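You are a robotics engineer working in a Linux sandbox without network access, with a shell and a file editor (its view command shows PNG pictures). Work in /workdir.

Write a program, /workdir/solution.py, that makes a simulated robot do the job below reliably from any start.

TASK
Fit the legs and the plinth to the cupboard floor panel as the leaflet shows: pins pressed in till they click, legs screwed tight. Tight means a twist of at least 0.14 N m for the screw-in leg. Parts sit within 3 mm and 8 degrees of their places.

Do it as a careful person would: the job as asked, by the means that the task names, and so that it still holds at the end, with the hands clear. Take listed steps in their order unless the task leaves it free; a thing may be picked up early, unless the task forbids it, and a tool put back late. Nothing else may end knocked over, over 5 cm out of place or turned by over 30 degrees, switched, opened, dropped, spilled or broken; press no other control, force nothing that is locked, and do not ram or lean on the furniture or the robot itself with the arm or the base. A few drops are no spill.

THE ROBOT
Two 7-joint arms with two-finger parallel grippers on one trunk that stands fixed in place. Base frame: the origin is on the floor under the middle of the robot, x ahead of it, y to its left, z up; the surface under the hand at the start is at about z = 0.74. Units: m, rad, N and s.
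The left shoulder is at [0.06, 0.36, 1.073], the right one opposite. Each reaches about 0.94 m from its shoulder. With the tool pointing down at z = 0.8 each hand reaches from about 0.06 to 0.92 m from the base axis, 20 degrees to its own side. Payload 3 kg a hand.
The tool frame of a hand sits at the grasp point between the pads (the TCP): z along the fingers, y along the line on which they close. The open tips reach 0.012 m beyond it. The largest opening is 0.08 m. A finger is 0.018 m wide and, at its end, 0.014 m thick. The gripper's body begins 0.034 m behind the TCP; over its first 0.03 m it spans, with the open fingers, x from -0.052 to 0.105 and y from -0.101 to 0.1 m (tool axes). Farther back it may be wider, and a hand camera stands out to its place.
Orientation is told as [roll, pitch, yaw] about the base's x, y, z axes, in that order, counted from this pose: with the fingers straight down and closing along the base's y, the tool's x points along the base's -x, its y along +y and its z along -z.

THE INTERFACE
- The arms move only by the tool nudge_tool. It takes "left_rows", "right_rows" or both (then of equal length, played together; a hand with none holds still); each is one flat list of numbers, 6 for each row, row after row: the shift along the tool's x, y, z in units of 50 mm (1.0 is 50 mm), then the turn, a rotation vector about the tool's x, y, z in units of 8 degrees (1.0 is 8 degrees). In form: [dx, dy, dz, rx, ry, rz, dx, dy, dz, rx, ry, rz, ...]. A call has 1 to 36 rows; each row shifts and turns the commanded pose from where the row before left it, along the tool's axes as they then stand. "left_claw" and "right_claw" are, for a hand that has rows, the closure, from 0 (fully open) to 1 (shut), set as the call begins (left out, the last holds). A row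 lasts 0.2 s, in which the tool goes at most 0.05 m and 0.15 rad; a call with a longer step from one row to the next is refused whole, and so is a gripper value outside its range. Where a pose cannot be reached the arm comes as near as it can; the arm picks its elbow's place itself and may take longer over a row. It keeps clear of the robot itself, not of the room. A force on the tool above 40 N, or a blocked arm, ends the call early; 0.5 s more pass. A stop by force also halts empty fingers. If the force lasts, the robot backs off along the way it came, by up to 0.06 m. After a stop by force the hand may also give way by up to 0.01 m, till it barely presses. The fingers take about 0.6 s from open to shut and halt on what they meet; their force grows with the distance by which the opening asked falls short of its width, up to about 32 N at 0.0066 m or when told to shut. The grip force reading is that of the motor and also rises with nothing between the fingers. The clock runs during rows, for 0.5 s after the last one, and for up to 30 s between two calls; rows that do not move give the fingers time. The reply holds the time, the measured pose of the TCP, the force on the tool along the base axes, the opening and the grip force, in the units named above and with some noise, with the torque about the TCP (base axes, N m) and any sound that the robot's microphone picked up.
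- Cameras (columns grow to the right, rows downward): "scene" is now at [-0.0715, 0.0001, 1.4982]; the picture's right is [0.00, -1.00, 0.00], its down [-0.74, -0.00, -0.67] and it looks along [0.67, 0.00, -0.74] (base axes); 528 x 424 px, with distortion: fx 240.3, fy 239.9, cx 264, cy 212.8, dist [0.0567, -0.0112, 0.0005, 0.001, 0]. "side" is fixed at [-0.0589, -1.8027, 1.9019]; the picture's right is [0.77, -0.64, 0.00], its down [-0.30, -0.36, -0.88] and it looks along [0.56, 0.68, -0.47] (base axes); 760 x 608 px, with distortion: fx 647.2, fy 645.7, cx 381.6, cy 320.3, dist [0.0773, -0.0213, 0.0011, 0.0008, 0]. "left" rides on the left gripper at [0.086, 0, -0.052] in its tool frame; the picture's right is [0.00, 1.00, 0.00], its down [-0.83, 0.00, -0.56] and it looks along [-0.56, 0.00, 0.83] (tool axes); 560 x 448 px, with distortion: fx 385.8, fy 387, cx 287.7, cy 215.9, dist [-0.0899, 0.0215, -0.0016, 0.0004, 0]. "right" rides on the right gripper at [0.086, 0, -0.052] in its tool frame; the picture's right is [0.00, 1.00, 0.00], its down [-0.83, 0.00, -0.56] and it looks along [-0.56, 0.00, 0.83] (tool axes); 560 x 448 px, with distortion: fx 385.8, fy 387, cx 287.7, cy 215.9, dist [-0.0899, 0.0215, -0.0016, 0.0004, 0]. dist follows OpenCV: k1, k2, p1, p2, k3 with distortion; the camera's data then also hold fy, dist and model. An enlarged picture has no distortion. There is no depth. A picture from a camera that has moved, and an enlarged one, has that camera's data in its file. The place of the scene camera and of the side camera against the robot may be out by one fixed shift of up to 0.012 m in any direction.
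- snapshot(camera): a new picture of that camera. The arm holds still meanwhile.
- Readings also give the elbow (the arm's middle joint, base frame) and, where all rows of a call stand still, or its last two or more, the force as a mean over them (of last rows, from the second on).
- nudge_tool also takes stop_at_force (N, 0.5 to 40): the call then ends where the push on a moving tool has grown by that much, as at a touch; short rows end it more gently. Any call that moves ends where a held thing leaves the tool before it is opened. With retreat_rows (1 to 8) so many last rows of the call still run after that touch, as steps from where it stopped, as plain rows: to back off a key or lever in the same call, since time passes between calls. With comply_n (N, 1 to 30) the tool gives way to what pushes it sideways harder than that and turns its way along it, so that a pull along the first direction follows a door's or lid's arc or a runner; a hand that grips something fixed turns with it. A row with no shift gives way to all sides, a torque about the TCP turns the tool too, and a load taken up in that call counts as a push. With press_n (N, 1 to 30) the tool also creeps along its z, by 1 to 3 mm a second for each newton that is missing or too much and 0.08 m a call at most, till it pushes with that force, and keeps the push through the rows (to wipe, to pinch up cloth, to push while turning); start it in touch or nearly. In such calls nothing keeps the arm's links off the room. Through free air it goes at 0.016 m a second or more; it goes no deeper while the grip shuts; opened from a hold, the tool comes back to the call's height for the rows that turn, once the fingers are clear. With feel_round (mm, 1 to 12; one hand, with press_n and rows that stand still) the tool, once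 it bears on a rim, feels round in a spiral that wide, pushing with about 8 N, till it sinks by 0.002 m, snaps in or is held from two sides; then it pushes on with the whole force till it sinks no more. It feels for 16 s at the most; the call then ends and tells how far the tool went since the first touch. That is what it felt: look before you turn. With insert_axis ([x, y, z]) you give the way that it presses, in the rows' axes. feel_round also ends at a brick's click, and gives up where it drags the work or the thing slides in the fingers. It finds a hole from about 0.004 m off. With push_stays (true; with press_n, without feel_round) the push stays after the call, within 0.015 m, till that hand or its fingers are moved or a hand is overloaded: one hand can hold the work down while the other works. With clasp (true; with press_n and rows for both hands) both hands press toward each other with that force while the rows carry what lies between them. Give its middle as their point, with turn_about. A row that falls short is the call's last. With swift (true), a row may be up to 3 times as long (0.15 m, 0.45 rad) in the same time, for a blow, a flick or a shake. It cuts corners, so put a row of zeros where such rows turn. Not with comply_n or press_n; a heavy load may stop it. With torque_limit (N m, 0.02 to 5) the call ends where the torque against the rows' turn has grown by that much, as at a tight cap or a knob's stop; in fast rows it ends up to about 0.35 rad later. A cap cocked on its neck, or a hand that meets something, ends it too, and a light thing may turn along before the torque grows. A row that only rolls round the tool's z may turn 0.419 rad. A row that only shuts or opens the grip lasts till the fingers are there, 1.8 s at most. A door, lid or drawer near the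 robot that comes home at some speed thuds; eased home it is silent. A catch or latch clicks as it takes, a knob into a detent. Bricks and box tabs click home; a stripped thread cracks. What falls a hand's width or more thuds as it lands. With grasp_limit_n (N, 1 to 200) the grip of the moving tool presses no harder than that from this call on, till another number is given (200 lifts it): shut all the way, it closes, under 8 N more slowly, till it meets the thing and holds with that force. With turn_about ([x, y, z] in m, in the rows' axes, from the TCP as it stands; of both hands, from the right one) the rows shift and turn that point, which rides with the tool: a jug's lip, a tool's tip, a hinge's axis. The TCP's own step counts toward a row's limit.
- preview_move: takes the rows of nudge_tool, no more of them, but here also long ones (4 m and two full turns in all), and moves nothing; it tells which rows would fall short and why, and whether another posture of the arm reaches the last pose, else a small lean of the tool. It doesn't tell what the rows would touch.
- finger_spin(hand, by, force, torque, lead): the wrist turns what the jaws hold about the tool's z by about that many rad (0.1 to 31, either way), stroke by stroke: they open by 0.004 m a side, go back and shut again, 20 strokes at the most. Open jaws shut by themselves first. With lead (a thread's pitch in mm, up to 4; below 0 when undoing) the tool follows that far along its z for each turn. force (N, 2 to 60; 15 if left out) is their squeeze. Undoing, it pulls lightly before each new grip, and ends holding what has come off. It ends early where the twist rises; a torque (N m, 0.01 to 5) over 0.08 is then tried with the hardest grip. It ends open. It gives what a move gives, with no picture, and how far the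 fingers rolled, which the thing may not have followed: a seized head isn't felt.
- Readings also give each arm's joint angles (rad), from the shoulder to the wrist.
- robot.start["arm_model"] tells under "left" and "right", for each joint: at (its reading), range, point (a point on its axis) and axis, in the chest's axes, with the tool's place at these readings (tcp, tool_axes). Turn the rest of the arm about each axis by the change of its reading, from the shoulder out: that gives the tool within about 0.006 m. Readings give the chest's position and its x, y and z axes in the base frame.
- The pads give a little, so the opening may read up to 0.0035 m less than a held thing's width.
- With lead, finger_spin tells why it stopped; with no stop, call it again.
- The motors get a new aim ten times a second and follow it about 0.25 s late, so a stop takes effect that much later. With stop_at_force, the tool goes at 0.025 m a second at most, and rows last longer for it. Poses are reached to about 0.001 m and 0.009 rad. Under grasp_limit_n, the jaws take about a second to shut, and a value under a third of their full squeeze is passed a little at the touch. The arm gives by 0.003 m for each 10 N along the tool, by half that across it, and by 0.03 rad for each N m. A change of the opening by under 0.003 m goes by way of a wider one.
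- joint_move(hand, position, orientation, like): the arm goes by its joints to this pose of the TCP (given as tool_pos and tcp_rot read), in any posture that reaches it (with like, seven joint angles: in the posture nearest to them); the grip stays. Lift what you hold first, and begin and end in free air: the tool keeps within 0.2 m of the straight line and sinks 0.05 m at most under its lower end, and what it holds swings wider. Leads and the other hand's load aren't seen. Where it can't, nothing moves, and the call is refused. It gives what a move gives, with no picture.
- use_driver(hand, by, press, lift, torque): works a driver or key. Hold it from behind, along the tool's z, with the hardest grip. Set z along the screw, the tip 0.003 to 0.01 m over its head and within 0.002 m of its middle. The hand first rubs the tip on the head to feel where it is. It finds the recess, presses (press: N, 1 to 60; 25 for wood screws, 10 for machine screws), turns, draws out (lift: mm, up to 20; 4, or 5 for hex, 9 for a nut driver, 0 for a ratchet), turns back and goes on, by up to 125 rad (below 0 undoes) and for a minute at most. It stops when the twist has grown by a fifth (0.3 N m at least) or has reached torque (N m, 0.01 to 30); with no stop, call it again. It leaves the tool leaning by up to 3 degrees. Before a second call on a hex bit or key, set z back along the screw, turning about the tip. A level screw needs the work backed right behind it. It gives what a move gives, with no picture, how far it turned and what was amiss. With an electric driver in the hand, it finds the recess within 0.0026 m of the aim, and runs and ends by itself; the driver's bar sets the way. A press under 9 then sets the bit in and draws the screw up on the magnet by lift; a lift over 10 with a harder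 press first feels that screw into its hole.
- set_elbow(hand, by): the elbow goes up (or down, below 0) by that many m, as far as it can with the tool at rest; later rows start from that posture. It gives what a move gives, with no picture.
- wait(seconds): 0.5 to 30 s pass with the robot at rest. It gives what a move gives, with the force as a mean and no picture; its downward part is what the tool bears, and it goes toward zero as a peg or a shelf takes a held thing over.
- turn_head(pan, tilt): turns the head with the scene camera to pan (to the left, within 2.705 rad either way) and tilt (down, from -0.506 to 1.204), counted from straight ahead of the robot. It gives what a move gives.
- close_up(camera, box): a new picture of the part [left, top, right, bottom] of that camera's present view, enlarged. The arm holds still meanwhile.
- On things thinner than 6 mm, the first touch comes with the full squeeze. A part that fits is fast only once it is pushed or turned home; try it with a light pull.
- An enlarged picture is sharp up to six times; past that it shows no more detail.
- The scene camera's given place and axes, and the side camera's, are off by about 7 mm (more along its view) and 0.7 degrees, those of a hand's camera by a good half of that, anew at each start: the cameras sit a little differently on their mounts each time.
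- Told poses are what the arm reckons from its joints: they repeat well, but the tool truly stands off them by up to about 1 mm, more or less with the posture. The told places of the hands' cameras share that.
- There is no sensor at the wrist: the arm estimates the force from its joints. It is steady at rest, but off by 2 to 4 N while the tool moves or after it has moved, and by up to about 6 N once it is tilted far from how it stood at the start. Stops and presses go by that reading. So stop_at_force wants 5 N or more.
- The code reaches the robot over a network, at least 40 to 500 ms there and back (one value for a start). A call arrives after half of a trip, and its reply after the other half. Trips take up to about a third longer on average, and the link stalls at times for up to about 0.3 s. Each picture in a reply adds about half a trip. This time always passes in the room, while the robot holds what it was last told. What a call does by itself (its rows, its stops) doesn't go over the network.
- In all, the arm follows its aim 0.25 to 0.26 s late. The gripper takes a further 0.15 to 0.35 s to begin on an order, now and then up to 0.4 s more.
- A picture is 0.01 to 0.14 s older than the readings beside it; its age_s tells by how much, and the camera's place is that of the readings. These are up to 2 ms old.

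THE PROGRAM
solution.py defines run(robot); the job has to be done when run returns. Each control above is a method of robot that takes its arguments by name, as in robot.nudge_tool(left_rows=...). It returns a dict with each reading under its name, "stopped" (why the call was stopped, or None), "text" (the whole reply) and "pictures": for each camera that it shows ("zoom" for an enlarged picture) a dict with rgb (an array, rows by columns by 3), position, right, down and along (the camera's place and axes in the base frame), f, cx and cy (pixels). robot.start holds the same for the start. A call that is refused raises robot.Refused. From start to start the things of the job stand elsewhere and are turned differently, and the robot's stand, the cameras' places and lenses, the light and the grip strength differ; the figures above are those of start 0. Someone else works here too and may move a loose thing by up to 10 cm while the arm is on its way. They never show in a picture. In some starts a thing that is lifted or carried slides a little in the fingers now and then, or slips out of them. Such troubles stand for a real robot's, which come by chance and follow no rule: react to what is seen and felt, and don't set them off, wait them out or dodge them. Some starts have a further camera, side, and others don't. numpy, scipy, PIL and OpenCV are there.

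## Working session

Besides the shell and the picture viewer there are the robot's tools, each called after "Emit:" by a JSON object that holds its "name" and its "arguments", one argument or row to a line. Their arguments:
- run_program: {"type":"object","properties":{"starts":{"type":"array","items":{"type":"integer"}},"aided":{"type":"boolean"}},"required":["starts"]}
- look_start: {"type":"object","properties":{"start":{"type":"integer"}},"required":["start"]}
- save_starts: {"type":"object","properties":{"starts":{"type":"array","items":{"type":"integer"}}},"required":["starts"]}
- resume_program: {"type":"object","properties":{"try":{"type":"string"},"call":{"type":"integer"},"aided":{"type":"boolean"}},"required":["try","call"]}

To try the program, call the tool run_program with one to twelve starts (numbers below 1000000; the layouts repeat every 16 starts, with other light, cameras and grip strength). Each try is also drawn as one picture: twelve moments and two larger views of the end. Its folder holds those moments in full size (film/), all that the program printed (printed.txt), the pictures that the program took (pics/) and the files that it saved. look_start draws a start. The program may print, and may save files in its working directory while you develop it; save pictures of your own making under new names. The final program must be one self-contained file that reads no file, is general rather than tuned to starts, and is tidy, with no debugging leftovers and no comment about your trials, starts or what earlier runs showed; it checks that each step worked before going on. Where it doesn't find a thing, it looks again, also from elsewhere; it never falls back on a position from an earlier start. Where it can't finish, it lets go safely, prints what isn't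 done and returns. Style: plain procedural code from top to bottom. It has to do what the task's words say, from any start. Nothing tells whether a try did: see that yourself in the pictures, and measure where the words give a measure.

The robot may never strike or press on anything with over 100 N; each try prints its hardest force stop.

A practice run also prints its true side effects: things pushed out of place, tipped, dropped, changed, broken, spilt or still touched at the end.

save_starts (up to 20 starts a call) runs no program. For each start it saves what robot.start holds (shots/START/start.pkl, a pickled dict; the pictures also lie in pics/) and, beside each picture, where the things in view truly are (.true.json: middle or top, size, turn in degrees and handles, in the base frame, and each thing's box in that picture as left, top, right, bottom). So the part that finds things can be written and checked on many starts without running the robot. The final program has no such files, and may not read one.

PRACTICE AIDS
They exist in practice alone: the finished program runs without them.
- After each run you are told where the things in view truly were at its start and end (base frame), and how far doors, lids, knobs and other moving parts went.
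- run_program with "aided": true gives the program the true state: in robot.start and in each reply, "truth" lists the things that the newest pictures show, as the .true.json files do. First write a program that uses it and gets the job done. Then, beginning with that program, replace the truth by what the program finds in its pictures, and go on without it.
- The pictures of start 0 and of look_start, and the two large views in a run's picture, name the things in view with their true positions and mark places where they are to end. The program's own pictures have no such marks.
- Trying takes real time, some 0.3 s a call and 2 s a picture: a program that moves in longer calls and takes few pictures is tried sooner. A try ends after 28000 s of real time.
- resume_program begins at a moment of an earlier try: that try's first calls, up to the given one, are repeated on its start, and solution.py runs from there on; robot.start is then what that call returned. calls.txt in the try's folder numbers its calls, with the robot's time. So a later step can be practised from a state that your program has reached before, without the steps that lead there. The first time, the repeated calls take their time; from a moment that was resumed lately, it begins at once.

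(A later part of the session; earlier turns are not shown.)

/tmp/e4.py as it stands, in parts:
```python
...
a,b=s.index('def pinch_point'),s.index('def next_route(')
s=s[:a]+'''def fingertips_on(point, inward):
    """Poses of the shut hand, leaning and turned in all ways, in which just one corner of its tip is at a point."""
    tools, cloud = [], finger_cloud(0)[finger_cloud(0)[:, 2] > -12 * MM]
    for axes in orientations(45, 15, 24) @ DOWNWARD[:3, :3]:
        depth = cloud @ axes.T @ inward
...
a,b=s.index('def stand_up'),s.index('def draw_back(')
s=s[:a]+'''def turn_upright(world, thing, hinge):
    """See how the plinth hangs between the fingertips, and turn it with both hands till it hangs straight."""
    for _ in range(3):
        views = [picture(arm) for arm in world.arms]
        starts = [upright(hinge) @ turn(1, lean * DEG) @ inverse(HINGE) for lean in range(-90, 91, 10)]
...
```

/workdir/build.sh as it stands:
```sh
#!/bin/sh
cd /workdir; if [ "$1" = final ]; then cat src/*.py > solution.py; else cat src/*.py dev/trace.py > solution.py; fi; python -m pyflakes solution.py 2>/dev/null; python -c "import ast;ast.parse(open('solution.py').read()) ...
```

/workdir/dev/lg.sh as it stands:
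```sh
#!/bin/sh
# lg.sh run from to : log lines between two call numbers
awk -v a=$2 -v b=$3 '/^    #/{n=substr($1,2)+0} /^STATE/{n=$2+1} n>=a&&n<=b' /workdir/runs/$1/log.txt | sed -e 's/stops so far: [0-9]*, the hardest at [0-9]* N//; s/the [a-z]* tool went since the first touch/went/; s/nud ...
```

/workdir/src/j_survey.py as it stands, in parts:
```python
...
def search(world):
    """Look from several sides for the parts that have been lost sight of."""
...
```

```bash
cd /workdir && cat > dev/t_slips.py <<'EOF'
import glob,re,numpy as np
for f in sorted(glob.glob('/workdir/runs/0[123]*/log.txt')):
    L=open(f).read().split('\n'); n=0
    for i,l in enumerate(L):
        if l.startswith('SETBACK') and 'slipped' in l:
            chaos=any(x.startswith('CHAOS') for x in L[max(i-4,0):i])
            kind=l.split()[2]
            fg=next((x for x in L[i:i+8] if x.startswith('FORGET')),'')
            st=next((x for x in L[i:i+60] if x.startswith('STOCK') and kind[:2]+'(' in x),'none')
            a=re.search(r'\((.*?) t',fg); b=re.search(kind[:2]+r'\((.*?) t([\d.]*)',st)
            if not a: continue
            a=np.array(eval(a.group(1))); 
            last=next(x for x in L[i::-1] if x.startswith('    #'))
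            row=re.search(r'rows=(\d+).*row (\d+)',last)
            print(f.split('/')[3],'CH' if chaos else 'nat',kind,a.round(),row and row.groups(), b and ('%.0f'%np.linalg.norm((np.array(eval(b.group(1)))-a)[:2]),np.array(eval(b.group(1))).round(),b.group(2)))
EOF
python dev/t_slips.py | sort -k3,3 -k2,2 | cut -c1-150
```

```text
032_start2 CH clip [ -62. -105.   64.] None ('1', array([ -61., -105.,    6.]), '0.3')
032_start3 CH clip [ 49. 188.  99.] None ('39', array([ 51., 150.,   1.]), '12.1')
032_start3 CH clip [-23. 135.  94.] None ('35', array([  6., 156.,  -3.]), '37.0')
032_start5 CH clip [-40. 124.  95.] None ('41', array([-12., 154.,   2.]), '16.6')
032_start5 CH clip [-61. 105.  62.] None ('73', array([-79., 176.,  -0.]), '2.3')
032_start5 CH clip [-65.  96.  88.] None ('115', array([-156.,   26.,   -8.]), '24.9')
032_start7 CH clip [ 31. 158.  95.] None ('22', array([ 53., 158.,   0.]), '2.3')
032_start7 CH clip [112. 280.  -1.] None ('3', array([114., 277., -17.]), '0.7')
032_start8 CH clip [ -62. -105.   96.] None ('2', array([ -61., -103.,   12.]), '24.1')
032_start8 CH clip [159. 265.  95.] None ('25', array([173., 286., -17.]), '0.4')
032_start8 CH clip [170. 285.  99.] None ('1', array([171., 285., -18.]), '0.4')
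024_start17 nat clip [-40. 118.  94.] ('15', '13') ('109', array([ 21., 208.,  -1.]), '0.4')
028_start57 nat clip [ 88. 218.  96.] ('25', '7') ('31', array([ 92., 249., -18.]), '0.4')
032_start2 CH leg [  47. -114.  121.] None ('41', array([  28., -150.,   18.]), '84.9')
032_start2 CH leg [  54. -181.  116.] None ('17', array([  65., -168.,    6.]), '39.0')
032_start2 CH leg [  63. -130.  128.] None ('280', array([ 299., -281.,   29.]), '88.5')
032_start3 CH leg [ 22.  85. 116.] None ('66', array([-36.,  55.,  23.]), '4.0')
032_start6 CH leg [  23. -199.  145.] None None
032_start6 CH leg [  60. -116.  116.] None ('56', array([  49., -171.,   12.]), '76.5')
032_start6 CH leg [  88. -178.  116.] None ('77', array([  63., -250.,   16.]), '87.3')
032_start6 CH leg [ -59. -237.  116.] None ('32', array([ -43., -210.,   27.]), '88.3')
032_start6 CH leg [ -62. -104.   96.] None ('1', array([ -62., -106.,   46.]), '1.1')
032_start6 CH leg [ -65. -111.  140.] None ('100', array([-166., -115.,    4.]), '66.6')
032_start6 CH leg [ 62. 105. 117.] None ('60', array([31., 53., 19.]), '80.4')
032_start6 CH leg [-29.  -1. 130.] None ('184', array([129., -95.,  13.]), '88.6')
032_start9 CH leg [ 62. 105.  95.] None ('1', array([ 62., 104.,  46.]), '0.2')
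032_start9 CH leg [102. 367. 159.] None ('64', array([ 38., 373.,   0.]), '80.8')
021_start29 nat leg [ 102. -323.   38.] ('5', '5') ('3', array([ 101., -326.,    4.]), '0.2')
026_start35 nat leg [ 104. -320.   67.] ('4', '4') ('12', array([ 108., -309.,    3.]), '0.5')
027_start42 nat leg [ -42. -218.   72.] ('4', '4') ('52', array([  10., -215.,   10.]), '73.2')
027_start47 nat leg [ -42. -304.   42.] ('5', '5') ('1', array([ -41., -305.,    9.]), '0.3')
027_start47 nat leg [ -61. -108.  115.] ('13', '12') ('222', array([ 119., -237.,   16.]), '88.3')
029_start56 nat leg [-131. -305.   72.] ('4', '4') ('6', array([-126., -308.,   25.]), '78.8')
029_start56 nat leg [-133. -302.   56.] None ('4', array([-135., -306.,   26.]), '79.5')
029_start64 nat leg [ 131. -338.  121.] ('16', '12') ('88', array([ 101., -256.,   63.]), '0.3')
029_start68 nat leg [ 138. -341.   68.] ('4', '4') ('1', array([ 139., -340.,    4.]), '0.3')
032_start6 nat leg [ -46. -176.   76.] None ('33', array([ -54., -208.,   35.]), '64.5')
032_start6 nat leg [ 82. -70. 174.] ('35', '9') ('38', array([118., -83.,  11.]), '89.6')
032_start9 nat leg [  23. -342.   67.] ('4', '4') ('25', array([  42., -326.,    3.]), '68.5')
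032_start9 nat leg [ 81. 382.  62.] ('4', '4') ('27', array([108., 380.,   1.]), '80.2')
032_start9 nat leg [-132. -218.   72.] ('4', '4') ('234', array([  47., -369.,   -2.]), '80.5')
034_start76 nat leg [-131. -217.   42.] ('5', '5') ('1', array([-132., -218.,    9.]), '0.4')
034_start85 nat leg [ -74. -146.   62.] ('4', '4') ('8', array([ -69., -140.,   22.]), '0.5')
038_start86 nat leg [-176.  -80.   37.] ('4', '4') ('6', array([-176.,  -73.,    3.]), '0.5')
038_start93 nat leg [ -40. -165.  116.] ('25', '7') None
032_start2 CH pin [-108.  -64.  107.] None ('115', array([-52.,  37.,   7.]), '88.9')
032_start3 CH pin [-24. 105.  32.] None ('1', array([-24., 105.,  18.]), '2.7')
032_start4 CH pin [  9. -79. 110.] None ('36', array([  -5., -113.,   12.]), '0.2')
032_start4 CH pin [ 25. 105.  33.] None ('14', array([27., 91.,  8.]), '80.6')
032_start4 CH pin [ 25. 106. 108.] None ('116', array([77.,  2.,  6.]), '89.3')
032_start7 CH pin [ 46.  60. 108.] None ('17', array([39., 76.,  7.]), '88.7')
032_start7 CH pin [ 69. 104. 154.] None ('165', array([166., 238., -10.]), '87.6')
032_start7 CH pin [-26. 105.  72.] None ('145', array([ 89., 194., -11.]), '88.6')
032_start7 CH pin [-30.   0. 130.] None ('69', array([38., 11.,  7.]), '89.3')
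032_start9 CH pin [-24. 106.  72.] None ('7', array([-22.,  99.,  21.]), '0.5')
029_start65 nat pin [204.  18.  60.] ('4', '4') ('26', array([180.,  10., -11.]), '89.3')
032_start4 nat pin [ 22.  58. 101.] ('31', '9') ('34', array([10., 90., 12.]), '1.8')
034_start75 nat pin [-24. 104. 105.] ('23', '21') ('55', array([-56.,  60.,   7.]), '89.5')
034_start79 nat pin [ 25. 105.  59.] ('20', '19') ('108', array([1., 0., 6.]), '88.3')
034_start81 nat pin [  63. -106.   34.] None ('2', array([  64., -104.,    3.]), '25.9')
034_start85 nat pin [-24. 104. 107.] ('26', '23') ('65', array([-29.,  39.,   8.]), '88.2')
026_start32 nat plinth [155.  -0.  14.] None ('1', array([155.,  -1., -19.]), '0.1')
029_start71 nat plinth [199. -61.  14.] ('4', '4') ('1', array([199., -61., -18.]), '0.1')
033_start8 nat plinth [155.   2.  14.] ('5', '5') ('1', array([154.,   1., -17.]), '0.2')
034_start76 nat plinth [-160.  -18.   15.] ('5', '5') None
032_start2 CH socket [ 2. 26. 94.] None ('34', array([-13.,  57.,  11.]), '0.6')
032_start3 CH socket [ 23. 201.  95.] None ('14', array([ 18., 214.,   9.]), '0.4')
032_start4 CH socket [ -61. -105.   45.] None ('24', array([-45., -88.,  28.]), '72.0')
032_start4 CH socket [ 61. 106.  95.] None ('1', array([ 61., 105.,   0.]), '0.3')
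032_start4 CH socket [ 94. 226.  28.] None ('35', array([ 72., 199.,  10.]), '73.0')
032_start4 CH socket [-32. -20. 125.] None ('204', array([-22., 184.,   8.]), '71.6')
032_start6 CH socket [-52.  15.  95.] None ('32', array([-63.,  46.,  13.]), '15.0')
032_start7 CH socket [ 14.  -8. 152.] None ('80', array([-25.,  61.,  13.]), '27.1')
032_start7 CH socket [-15.  22.  95.] None ('67', array([ 33., -25.,  27.]), '72.5')
032_start7 CH socket [-61. 105.  44.] None ('46', array([-16., 107.,  11.]), '0.2')
032_start9 CH socket [ 62. 105.  45.] None ('1', array([ 61., 104.,  -0.]), '0.6')
032_start9 CH socket [-88.  58.  95.] None ('50', array([-97., 107.,  18.]), '41.1')
021_start26 nat socket [-55. 160.  31.] ('4', '4') ('2', array([-53., 160.,   0.]), '3.3')
023_start26 nat socket [ 62. 105.  45.] None ('37', array([ 24., 103.,  13.]), '24.9')
023_start29 nat socket [-16. 150.  95.] ('12', '7') ('141', array([110., 214.,  10.]), '72.5')
026_start37 nat socket [ 62. 105.  43.] ('30', '30') ('14', array([71., 95., 13.]), '26.9')
027_start42 nat socket [-55. 160.  63.] None ('16', array([-42., 169.,  -1.]), '2.4')
032_start4 nat socket [ 83. 224.  56.] ('4', '4') ('77', array([152., 258.,  10.]), '72.4')
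032_start7 nat socket [-13. 375.  25.] None ('13', array([  0., 373.,  -5.]), '26.8')
034_start75 nat socket [109.  75.  58.] ('4', '4') ('26', array([132.,  86.,  -6.]), '3.2')
034_start76 nat socket [120. 302.  56.] ('4', '4') ('23', array([140., 315.,  -5.]), '27.0')
034_start78 nat socket [-126.  305.   31.] ('4', '4') ('0', array([-126.,  305.,   -2.]), '0.5')
034_start78 nat socket [201. 320.  26.] ('5', '5') ('5', array([197., 318.,  -6.]), '0.5')
034_start81 nat socket [197. 222.  55.] None ('7', array([195., 229.,  -5.]), '14.8')
```

```bash
cd /workdir && dev/lg.sh 038_start84 50 54 400 | head; dev/lg.sh 038_start84 340 350 250; grep -n "^STOCK" runs/038_start84/log.txt | cut -c1-600;  dev/lg.sh 038_start94 505 561 200
```

```text
#51 144s r rows=22 claw=0.0 (-144.4,-234.0,236.9 t11.8 y150.2) F [-0.3 -2.4 0.3] o80.1 
#53 152s r rows=35 claw=0.0 (-50.9,-246.6,236.8 t11.7 y14.6) F [-2. -1.6 0.4] o80.1 
CAL left 0.92 [ 3.2 0.1 9.3 -0.2 1.4 4. ] (590.7,-70.2,758.8 t0.1 y-0.1)
CAL right 0.94 [-2.1 1.2 2.8 1.6 1.3 -3.4] (591.5,-69.7,758.1 t0.1 y-0.0)
STOCK False pl(154.9,-0.5,-18.2 t0.3 y0.0)0.89 le(-131.5,-305.2,8.5 t0.5 y25.8)0.78 le(13.8,-299.8,4.1 t0.8 y-45.0)0.77 le(-41.0,-218.1,8.8 t0.6 y78.3)0.72 le(-159.3,-111.7,4.2 t0.2 y-67.2)0.71 so(-164.1,28.5,-5.5 t12.7 y-52.9)0.82 so(79.4,223.4,-5.5 t6.5 y154.4)0.82 so(-184.7,280.1,-4.6 t27.5 y-72.8)0.78 so(-67.5,170.0,-0.2 t2.6 y43.9)0.78 cl(189.9,235.9,-17.2 t0.2 y147.6)0.88 pi(214.3,61.0,-1.4 
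#340 741s l rows=12 saf=7 (-60.8,104.9,19.2 t0.3 y-29.2) F [ 0.5 -0.3 1.3] o46.5 STOP row 12
#341 742s l rows=3 press_n=8 (-60.9,105.0,19.2 t0.4 y-29.2) F [ 1.4 -1.1 7.9] o46.5 
 held at (-60.8,104.9,5.5 t0.4 y-0.3)
#342 743s l rows=1 (-61.0,105.1,19.2 t0.3 y-29.2) F [ 0.7 -0.1 1.2] o46.5 
INSERT in
#343 744s l rows=2 claw=0.32 (-61.0,105.1,19.2 t0.3 y-29.2) F [ 0.8 -0.2 0.7] o54.6 
#344 746s l rows=6 (-61.2,104.9,63.7 t0.3 y-29.2) F [ 1.1 -0.5 -0.7] o54.6 
#346 748s l rows=4 (-60.8,105.2,124.4 t0.2 y-29.2) F [1.6 0.2 0.2] o54.6 
 refit clip grade 0.80 (-61.1,105.6,5.8 t0.2 y0.5) moved [ 0.4 0.6 0.3 -0.2 0. 0.5]
SEATED True clip [ 0.4 0.6 0.3 -0.2 0. 0.5]
STATE 347
ROUTE none []
UNWIND left [-0.4 0.7 1.1 2.1 -0.8 0.9 -2.5]
#348 750s l rows=7 (-60.0,104.7,339.4 t0.2 y-29.3) F [ 0.9 -0.3 -0.6] o54.6 
#349 755s l joint_ position=[0.58, 0.25, 1.12] orientation=[0, 0, 0] like=[0.11378437540113889, -0.08167035537752912, 0.09181948482047589, 2.0371344794883517, 0.00810481876315413, 1.1858304816922671, 0.20253760822683003] (-12.3,319.8,361.9 t0.2 y-179
#350 759s l rows=15 claw=0.0 (-6.4,49.2,329.8 t24.9 y120.0) F [1.4 0.7 1.5] o79.6 
32:STOCK False pl(154.9,-0.5,-18.2 t0.3 y0.0)0.89 le(-131.5,-305.2,8.5 t0.5 y25.8)0.78 le(13.8,-299.8,4.1 t0.8 y-45.0)0.77 le(-41.0,-218.1,8.8 t0.6 y78.3)0.72 le(-159.3,-111.7,4.2 t0.2 y-67.2)0.71 so(-164.1,28.5,-5.5 t12.7 y-52.9)0.82 so(79.4,223.4,-5.5 t6.5 y154.4)0.82 so(-184.7,280.1,-4.6 t27.5 y-72.8)0.78 so(-67.5,170.0,-0.2 t2.6 y43.9)0.78 cl(189.9,235.9,-17.2 t0.2 y147.6)0.88 pi(214.3,61.0,-1.4 t0.5 y-9.9)0.92 pi(-190.0,-194.9,-1.6 t2.1 y1.3)0.91 pi(-152.1,-364.9,-1.9 t1.0 y11.6)0.88 pi(102.9,-175.4,-10.8 t88.4 y-4.6)0.84
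476:STOCK True pl(-41.9,260.3,-1.1 t0.2 y-90.0)0.80 le(140.2,-340.4,3.5 t0.4 y-13.5)0.83 le(-159.5,-110.6,3.8 t0.7 y-1.6)0.79 le(14.4,-299.7,3.6 t1.0 y-21.7)0.78 le(-41.3,-218.1,8.6 t0.5 y-38.5)0.69 cl(199.9,346.6,-16.5 t0.8 y-165.6)0.79
#505 1401s l rows=2 (191.2,80.6,115.8 t0.1 y90.3) F [-0.9 -0.1 0.6] o23.2 
#506 1403s l rows=4 saf=9 (191.1,81.2,79.3 t0.4 y90.4) F [-1.3 0.1 1.5] o23.2 
#507 1404s l rows=2 saf=9 (191.2,80.8,71.9 t0.4 y90.4) F [0.1 1.2 0.9] o23.2 
#508 1405s l rows=1 claw=1.0 (191.2,80.8,71.9 t0.4 y90.3) F [0.6 1. 0.9] o16.0 
#509 1407s l rows=5 saf=16 (191.3,80.7,103.2 t0.4 y90.4) F [ 1. 1. -2.9] o16.0 
#510 1408s l rows=4 (191.7,80.7,133.1 t0.4 y90.4) F [ 0.6 1. -3.5] o16.0 
 refit plinth grade 0.96 (199.0,79.5,42.9 t0.6 y0.2) moved [-0. 0.4 0.4 0. -0.5 0.1]
 refit plinth grade 0.87 (197.3,78.6,54.2 t1.1 y0.4) moved [ -0. -1.5 -10.8 -0.1 -1. -0. ]
 grip [-1.8 8.4 90.2] axis [ 1.6 0. -100. ]
#512 1413s l rows=16 (-119.1,0.5,137.2 t0.8 y90.0) F [-0.4 0.1 -3.1] o16.0 
#513 1418s r rows=22 claw=0.0 (-39.8,-200.1,233.4 t9.0 y-45.1) F [ 0.1 -1. 3.1] o80.0 
 refit plinth grade 0.68 (-111.7,0.3,46.6 t0.2 y-0.0) moved [ 0. 0.1 0.2 0.1 0.3 -0.1]
 refit plinth grade 0.69 (-111.7,0.4,46.5 t0.3 y-0.1) moved [ 0.1 0.1 0.2 0.1 0.3 -0.1]
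 refit plinth grade 0.69 (-111.8,0.5,46.5 t0.3 y-0.1) moved [ 0.1 0.1 -5.7 0.1 0.3 -0.1]
 refit plinth grade 0.69 (-111.8,0.5,46.5 t0.3 y-0.1) moved [-4.9 0.1 0.3 0.1 0.3 -0.1]
 refit plinth grade 0.69 (-111.7,0.3,46.6 t0.3 y-0.0) moved [ 5. 0.1 0.2 0.1 0.3 -0.1]
 refit plinth grade 0.28 (-112.1,12.6,48.5 t8.0 y1.5) moved [-0.2 -0.2 -0.9 -0.1 -6.9 -1.6]
 refit plinth grade 0.42 (-112.2,-16.0,54.9 t8.5 y-0.7) moved [-2.6 -0.6 -7.1 -0.1 6.6 0.5]
 grip [-1.3 8.3 90.4] axis [ 1. 0.2 -100. ]
 lineup mouth (-111.3,0.0,0.0 t0.0 y0.0) seat (-111.3,0.0,0.0 t0.0 y0.0)
#517 1422s l rows=4 (-118.9,0.4,102.3 t0.8 y90.0) F [0.5 0.4 0.3] o16.0 
#518 1423s l rows=2 (-120.0,-0.0,102.6 t0.8 y90.0) F [0.3 1. 0.1] o16.0 
#519 1425s l rows=7 saf=7 (-119.7,-0.1,94.9 t1.1 y90.1) F [0.5 0.7 0.5] o16.0 STOP row 7
#520 1426s l rows=3 press_n=14 (-120.0,0.3,94.4 t1.0 y90.2) F [-1.9 1.1 12.1] o16.0 
 held at (-110.8,0.3,4.1 t0.5 y0.2)
#521 1427s l rows=1 (-120.2,0.5,94.8 t1.0 y90.1) F [0. 1. 3.3] o16.0 
 refit plinth grade 0.62 (-111.9,2.7,4.1 t1.8 y0.0) moved [-0. -0.1 0.3 -0.1 1.5 0.1]
 refit plinth grade 0.63 (-112.0,3.2,4.0 t2.0 y-0.1) moved [-0.1 -0.2 0.4 -0. 1.7 0.2]
 refit plinth grade 0.63 (-112.0,3.2,4.0 t2.0 y-0.1) moved [-0.2 -0.2 -5.6 -0.1 1.7 0.2]
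 refit plinth grade 0.63 (-112.0,3.2,4.0 t2.0 y-0.1) moved [-5. -0.2 0.5 -0.1 1.7 0.2]
 refit plinth grade 0.63 (-112.0,3.1,4.0 t2.0 y-0.1) moved [ 4.9 -0.1 0.2 -0.1 1.6 0.2]
 refit plinth grade 0.36 (-111.5,14.7,11.1 t12.3 y0.1) moved [-4.7 0.4 -4.8 -0. -3. 0. ]
 refit plinth grade 0.29 (-113.3,-14.3,12.5 t7.0 y-0.8) moved [-3.1 -0.8 -7.6 0.1 7.7 0.9]
 grip [ 1.3 8.2 90.7] axis [ -1.9 0.1 -100. ]
#524 1430s l rows=2 saf=20 (-120.4,0.5,105.7 t0.6 y90.1) F [ 1.1 2.2 -3.7] o16.0 
INSERT None
#525 1435s r rows=22 (-244.0,-451.2,292.5 t0.3 y179.9) F [ 0.2 -0.2 1.8] o80.0 
#526 1438s l rows=9 (-119.0,1.5,137.5 t1.3 y90.1) F [ 1.8 0.7 -3.5] o16.0 
#527 1443s r rows=22 claw=0.0 (-40.6,-199.4,232.0 t8.7 y-45.0) F [-0.6 -2.6 2.9] o80.0 
 refit plinth grade 0.68 (-111.8,-0.2,47.0 t0.8 y0.0) moved [ 0.1 0.1 -0.4 0.2 -0.3 -0.1]
 refit plinth grade 0.69 (-111.9,-0.3,47.0 t0.9 y0.1) moved [ 0.2 0.1 -0.5 0.3 -0.4 -0.2]
 refit plinth grade 0.69 (-111.9,-0.2,47.0 t0.9 y0.1) moved [ 0.3 0.2 -6.4 0.3 -0.4 -0.2]
 refit plinth grade 0.71 (-111.9,-0.2,47.0 t0.9 y0.1) moved [-4.7 0.1 -0.5 0.3 -0.4 -0.2]
 refit plinth grade 0.69 (-111.8,-0.3,47.1 t0.9 y0.1) moved [ 5.1 0.1 -0.4 0.3 -0.4 -0.2]
 refit plinth grade 0.26 (-111.6,21.2,49.3 t16.9 y-0.1) moved [-5.3 -0.2 1.2 -0.1 1.9 0. ]
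 refit plinth grade 0.44 (-112.2,-12.8,54.4 t7.9 y-1.0) moved [-0.6 -0.8 -6.9 -0.2 7.2 0.9]
 grip [ 1. 7.9 90.4] axis [ -1.2 0.6 -100. ]
 lineup mouth (-111.3,0.0,0.0 t0.0 y0.0) seat (-111.3,0.0,0.0 t0.0 y0.0)
#531 1447s l rows=4 (-119.3,-1.6,102.4 t1.1 y90.1) F [ 1.2 0.6 -2.9] o16.0 
#532 1449s l rows=7 saf=7 (-119.3,-1.6,95.0 t1.5 y89.9) F [ 1.5 0. -2.8] o16.0 STOP row 7
#533 1450s l rows=3 press_n=14 (-120.0,-1.4,94.6 t1.4 y89.9) F [ 0.9 -0.1 11.1] o16.0 
 held at (-110.7,-2.2,4.4 t0.7 y-0.1)
#534 1451s l rows=1 (-119.8,-1.1,94.8 t1.3 y89.9) F [0.8 1.2 0.5] o16.0 
 refit plinth grade 0.56 (-112.2,-4.1,4.3 t1.7 y-0.2) moved [ 0.1 -0.1 0.1 -0.1 -1.2 0.1]
 refit plinth grade 0.55 (-112.0,-4.3,4.2 t1.9 y-0.2) moved [ 0.4 -0.1 0.2 -0.2 -1.4 0.1]
 refit plinth grade 0.55 (-112.0,-4.3,4.1 t1.9 y-0.2) moved [ 0.5 -0.1 -5.7 -0.1 -1.4 0.2]
 refit plinth grade 0.55 (-112.1,-4.2,4.2 t1.9 y-0.2) moved [-4.6 -0.1 0.1 -0.1 -1.4 0.2]
 refit plinth grade 0.55 (-112.0,-4.3,4.2 t1.9 y-0.2) moved [ 5.3 -0. 0.3 -0.2 -1.4 0.1]
 refit plinth grade 0.33 (-112.3,13.3,8.8 t13.1 y0.8) moved [-5.8 -0.1 -1.9 -0.2 -1.4 -0.8]
 refit plinth grade 0.31 (-113.2,-15.3,11.1 t9.3 y-0.9) moved [ 1. -0.6 -5.6 0.1 6.1 0.8]
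 grip [-0.7 8. 90.5] axis [ 0.9 0.5 -100. ]
#537 1454s l rows=2 saf=20 (-119.9,-0.8,104.5 t0.7 y90.0) F [ 1.3 1.3 -3.7] o16.0 
INSERT None
#538 1459s r rows=22 (-243.3,-451.3,292.3 t0.2 y179.9) F [ 0.3 -1.4 0.4] o80.0 
#539 1462s l rows=9 (-119.8,-0.4,137.1 t0.9 y89.9) F [ 1.6 1.6 -3.2] o16.0 
#540 1467s r rows=22 claw=0.0 (-41.7,-199.6,232.7 t9.2 y-45.1) F [-0.4 0. 1.9] o80.0 
 refit plinth grade 0.70 (-112.0,-0.6,46.8 t0.1 y-0.1) moved [-0.2 0. 0. 0.1 -0.2 -0.1]
 refit plinth grade 0.69 (-111.9,-0.8,46.8 t0.1 y-0.1) moved [-0.3 0.1 0. 0.1 -0.2 -0.1]
 refit plinth grade 0.69 (-112.0,-0.8,46.7 t0.1 y-0.1) moved [-0.2 0.1 -5.9 0.1 -0.2 -0.1]
 refit plinth grade 0.70 (-112.0,-0.7,46.8 t0.1 y-0.1) moved [-5.2 0.1 0. 0.1 -0.2 -0.1]
 refit plinth grade 0.70 (-111.9,-0.8,46.8 t0.1 y-0.1) moved [ 4.7 0.1 0. 0.1 -0.2 -0.1]
 refit plinth grade 0.25 (-112.3,15.3,47.8 t11.1 y0.7) moved [-1.7 -0.5 0.8 -0.2 -4.2 -0.9]
 refit plinth grade 0.43 (-112.6,-15.8,54.5 t8.1 y-0.9) moved [-2.3 -0.6 -6.8 -0.1 6.6 0.6]
 grip [-1.2 7.9 90.5] axis [ 1.3 0.6 -100. ]
 lineup mouth (-111.3,0.0,0.0 t0.0 y0.0) seat (-111.3,0.0,0.0 t0.0 y0.0)
#544 1471s l rows=4 (-120.0,1.4,102.4 t0.9 y90.0) F [ 0.2 0.3 -3. ] o16.0 
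#545 1472s l rows=7 saf=7 (-119.9,0.8,99.0 t0.8 y89.9) F [-0.1 1.2 -2. ] o16.0 STOP row 4
#546 1477s l rows=3 press_n=14 feel_round=2.5 (-120.5,1.5,90.2 t1.2 y89.7) F [-1.3 0.7 -0.2] o16.0 went: [-0.0008, 0.0007, -0.0085] | stopped in row 3 (left hand): it sank and bears again, or is held 
 held at (-113.0,2.1,-0.4 t0.7 y-0.3)
#547 1478s l rows=3 press_n=14 (-120.7,1.4,90.1 t1.1 y89.7) F [-1.9 0.3 11.9] o16.0 
 held at (-112.7,1.8,-0.4 t0.4 y-0.3)
#548 1479s l rows=1 (-120.7,1.5,90.2 t1.1 y89.7) F [ 0. 0.1 -2.9] o16.0 
INSERT in
 refit plinth grade 0.63 (-113.0,0.2,-0.2 t0.0 y-0.3) moved [-1.7 0.2 -0.2 -0. 0. -0.3]
#551 1481s l rows=2 saf=10 (-118.5,0.8,90.1 t1.2 y89.7) F [-0.6 0.8 -4.5] o16.0 
 refit plinth grade 0.68 (-111.1,-0.2,-0.3 t0.1 y-0.3) moved [ 0.2 -0.2 -0.3 0. 0.1 -0.3]
#554 1483s l rows=2 claw=0.7 (-118.4,0.8,90.1 t1.1 y89.7) F [-0.3 0.5 -1.4] o24.0 
#555 1484s l rows=6 (-118.8,0.3,134.3 t1.2 y89.7) F [ 0.1 1.1 -0.5] o24.0 
#558 1486s l rows=4 (-118.6,0.1,194.7 t1.1 y89.7) F [-0.4 -0.3 0. ] o24.0 
 refit plinth grade 0.85 (-111.2,-0.2,-0.0 t0.1 y-0.3) moved [ 0.1 -0.2 -0. 0.1 0.1 -0.3]
SEATED True plinth [ 0.1 -0.2 -0. 0.1 0.1 -0.3]
#560 1491s l rows=16 (-240.7,389.7,291.6 t0.2 y-180.0) F [ 0.3 -0.4 0.1] o24.0 
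#561 1496s r rows=22 (-242.7,-451.0,293.1 t0.0 y-180.0) F [ 0. -1.1 0.1] o80.0 
END real 2261 cpu 225 calls 561
```

```bash
cd /workdir && cat > dev/t_clipoff.py <<'EOF'
import glob,re,numpy as np
np.set_printoptions(precision=1,suppress=True)
for f in sorted(glob.glob('/workdir/runs/0[23][4789]*/log.txt')):
    L=open(f).read().split('\n')
    cl=[np.array(l.split('[')[1].rstrip(']').split(),float) for l in L if l.startswith('SEATED True clip')][-2:]
    idx=[i for i,l in enumerate(L) if l.startswith('ROUTE plinth') and 'PARK' not in l]
    if len(cl)<2 or not idx: continue
    T=L[idx[-1]:]
    ins=[i for i,l in enumerate(T) if l.startswith('INSERT in')]
    if not ins: continue
    after=re.search(r'\((.*?) t',T[ins[0]+1]).group(1) if 'refit' in T[ins[0]+1] else '?'
    holes=[np.array([c[0],c[1]-38*np.radians(c[5])]) for c in cl]
    print(f.split('/')[3],holes[0],holes[1],'mean',np.mean(holes,axis=0),'after',after,'miss',sum(l.startswith('INSERT None') for l in T),'feel',sum('feel_round' in l for l in T))
EOF
python dev/t_clipoff.py
```

```text
024_start16 [-1.3  0.9] [-1.2 -0.1] mean [-1.2  0.4] after -112.3,1.3,-0.6 miss 0 feel 0
024_start17 [-0.5  0.4] [ 0.2 -0.4] mean [-0.1  0. ] after -113.5,0.5,-0.8 miss 0 feel 0
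024_start18 [-0.7 -0.3] [-0.2 -0.5] mean [-0.4 -0.4] after -111.4,-0.1,-1.0 miss 0 feel 0
024_start19 [-1.  -0.2] [-0.6 -0.6] mean [-0.8 -0.4] after -111.6,0.0,-1.2 miss 0 feel 0
024_start20 [ 0.2 -0.6] [-1.4 -0.4] mean [-0.6 -0.5] after -110.6,-0.3,-1.1 miss 0 feel 0
024_start30 [-0.2 -0.5] [-0.3 -0.4] mean [-0.2 -0.5] after -111.4,-0.2,-0.1 miss 0 feel 0
027_start40 [0.  0.1] [-0.4 -0.6] mean [-0.2 -0.3] after -110.2,-0.2,0.3 miss 0 feel 0
027_start41 [ 1.4 -0.3] [0.5 0.4] mean [0.9 0.1] after -110.9,1.0,-0.1 miss 0 feel 0
027_start42 [-0.6  0.5] [-0.5 -1.3] mean [-0.6 -0.4] after -111.3,0.2,-0.1 miss 0 feel 0
027_start43 [-0.8  0.3] [-0.8  0.6] mean [-0.8  0.5] after -111.5,0.7,-0.1 miss 0 feel 0
027_start45 [-1.2  0. ] [ 1.  -0.1] mean [-0.1 -0. ] after -111.7,-0.1,-0.2 miss 0 feel 0
027_start46 [-0.4  0.6] [-0.4  0. ] mean [-0.4  0.3] after -111.6,0.1,0.0 miss 0 feel 0
027_start47 [0.2 0. ] [-0.5  0.2] mean [-0.1  0.1] after -111.2,-0.9,-0.1 miss 0 feel 0
028_start48 [ 0.5 -0.7] [0.9 0.3] mean [ 0.7 -0.2] after -110.9,-0.4,-0.0 miss 0 feel 0
028_start49 [-0.4 -0.9] [-0.6 -0.1] mean [-0.5 -0.5] after -111.4,1.2,-0.2 miss 0 feel 0
028_start50 [ 0.1 -0.7] [-0.1  0.7] mean [ 0. -0.] after -112.3,-0.6,-0.0 miss 0 feel 0
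028_start51 [0.9 0.7] [ 0.8 -1.5] mean [ 0.9 -0.4] after -111.4,0.4,-0.4 miss 0 feel 0
028_start52 [ 1.  -1.2] [-0.9  1. ] mean [ 0.  -0.1] after -110.9,-0.1,-0.1 miss 0 feel 0
028_start53 [-0.3 -0.7] [-0.3  0.5] mean [-0.3 -0.1] after -110.4,0.0,-0.2 miss 0 feel 0
028_start54 [-0.7  0.8] [0.5 1. ] mean [-0.1  0.9] after -112.4,-1.4,-0.2 miss 1 feel 0
028_start55 [ 0.3 -0.5] [-0.7  0.4] mean [-0.2 -0. ] after -111.2,-0.3,-0.2 miss 0 feel 0
028_start57 [-0.4 -0.8] [ 0.1 -0.3] mean [-0.2 -0.6] after -111.0,0.7,-0.2 miss 0 feel 0
028_start58 [ 0.7 -0.1] [-0.6 -0.2] mean [ 0.  -0.2] after -110.3,0.7,-0.3 miss 0 feel 0
028_start60 [0.5 1.1] [ 0.7 -0.3] mean [0.6 0.4] after -111.6,0.0,0.0 miss 0 feel 0
028_start61 [-0.7 -1.1] [0.5 0.1] mean [-0.1 -0.5] after -111.6,-0.0,-0.0 miss 0 feel 0
029_start56 [-0.   0.9] [ 0.9 -0.5] mean [0.5 0.2] after -110.9,0.0,0.3 miss 0 feel 0
029_start59 [0.4 0.3] [-0.1  0.8] mean [0.2 0.6] after -112.1,0.3,0.1 miss 0 feel 0
029_start62 [-0.2  0.1] [-0.6 -0.1] mean [-0.4 -0. ] after -111.5,-0.0,0.1 miss 0 feel 0
029_start63 [-0.2 -0.4] [-0.5 -0.8] mean [-0.3 -0.6] after -111.1,-1.1,-0.1 miss 0 feel 0
029_start66 [-0.3  0.7] [ 0.3 -1.4] mean [ 0.  -0.4] after -111.1,-0.6,-0.0 miss 0 feel 0
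029_start67 [-0.3 -0.9] [-0.6 -0.5] mean [-0.4 -0.7] after -110.2,0.5,0.1 miss 0 feel 0
029_start68 [ 0.4 -0.8] [ 1.  -0.9] mean [ 0.7 -0.9] after -111.7,0.3,-0.3 miss 0 feel 0
029_start69 [-0.2 -0.1] [ 0.1 -1.2] mean [-0.1 -0.7] after -111.8,0.1,0.2 miss 0 feel 0
029_start70 [0.1 0.1] [-0.4 -0.3] mean [-0.2 -0.1] after -111.3,0.4,-0.2 miss 0 feel 0
029_start71 [-1.3  0.2] [-0.2 -0.4] mean [-0.8 -0.1] after -110.9,0.2,-0.3 miss 0 feel 0
034_start72 [-0.2 -1. ] [ 0.6 -0.2] mean [ 0.2 -0.6] after -112.5,-1.4,0.5 miss 0 feel 0
034_start73 [-0.2 -1. ] [-0.3 -0. ] mean [-0.2 -0.5] after -111.9,-1.0,0.3 miss 0 feel 0
034_start74 [-0.4 -0. ] [ 0.  -0.9] mean [-0.2 -0.5] after -109.5,1.4,-0.4 miss 0 feel 0
034_start75 [ 0.8 -0.6] [-0.3 -0.5] mean [ 0.2 -0.5] after -112.3,1.1,0.7 miss 0 feel 0
034_start77 [-0.2  0.4] [0.8 0.7] mean [0.3 0.5] after -111.4,-0.3,0.0 miss 0 feel 0
034_start78 [ 0.3 -5.1] [ 0.1 -0.3] mean [ 0.2 -2.7] after -111.6,-0.9,-0.2 miss 0 feel 0
034_start79 [-0.   0.9] [0.  0.8] mean [0.  0.9] after -111.5,0.3,0.0 miss 0 feel 0
034_start80 [-0.2  0.2] [-0.1 -0.5] mean [-0.2 -0.2] after -111.2,-0.1,-0.3 miss 0 feel 0
034_start81 [-0.3  0. ] [-1.1  0.6] mean [-0.7  0.3] after -110.9,0.7,-0.2 miss 0 feel 0
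034_start82 [-0.2 -0.3] [-1.4 -0.9] mean [-0.8 -0.6] after -112.6,-0.0,-0.0 miss 0 feel 0
034_start85 [-0.9  0.1] [-0.8  0.5] mean [-0.9  0.3] after -112.0,0.7,-0.2 miss 0 feel 0
038_start83 [ 0.3 -0.6] [1.1 0.6] mean [0.7 0. ] after -112.1,0.9,-0.2 miss 0 feel 0
038_start84 [0.4 0.3] [0.3 0. ] mean [0.3 0.2] after -111.5,0.3,-0.1 miss 0 feel 0
038_start86 [-0.1  0.9] [-0.5  1.4] mean [-0.3  1.1] after -111.2,0.0,0.0 miss 0 feel 0
038_start87 [0.3 0.1] [0.7 0.6] mean [0.5 0.4] after -111.3,0.2,-0.5 miss 0 feel 0
038_start88 [-0.6  0.8] [-0.1 -1. ] mean [-0.3 -0.1] after -110.1,0.5,-0.2 miss 0 feel 0
038_start89 [ 0.9 -1.1] [-0.1  0.6] mean [ 0.4 -0.2] after -110.8,0.0,0.4 miss 0 feel 0
038_start90 [0.1 0.3] [-0.2 -0.8] mean [-0.1 -0.2] after -112.1,0.3,-0.2 miss 0 feel 0
038_start91 [-0.3 -0.2] [-1.   0.4] mean [-0.7  0.1] after -111.2,0.1,0.1 miss 0 feel 0
038_start92 [ 1.6 -1. ] [0.5 0.6] mean [ 1.1 -0.2] after -110.2,0.0,-0.2 miss 0 feel 0
038_start94 [-0.7 -0.1] [-0.1 -0.1] mean [-0.4 -0.1] after -113.0,0.2,-0.2 miss 2 feel 1
038_start95 [-1.   0.6] [ 0.5 -0.7] mean [-0.2 -0.1] after -110.9,0.1,-0.0 miss 0 feel 0
```

```bash
cd /workdir && echo "dict(n=1,socket=0,pin=0,clip=0,leg=0,plinth=0.55)" > dev/chaos && ./build.sh
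```

```text
2459 solution.py
```

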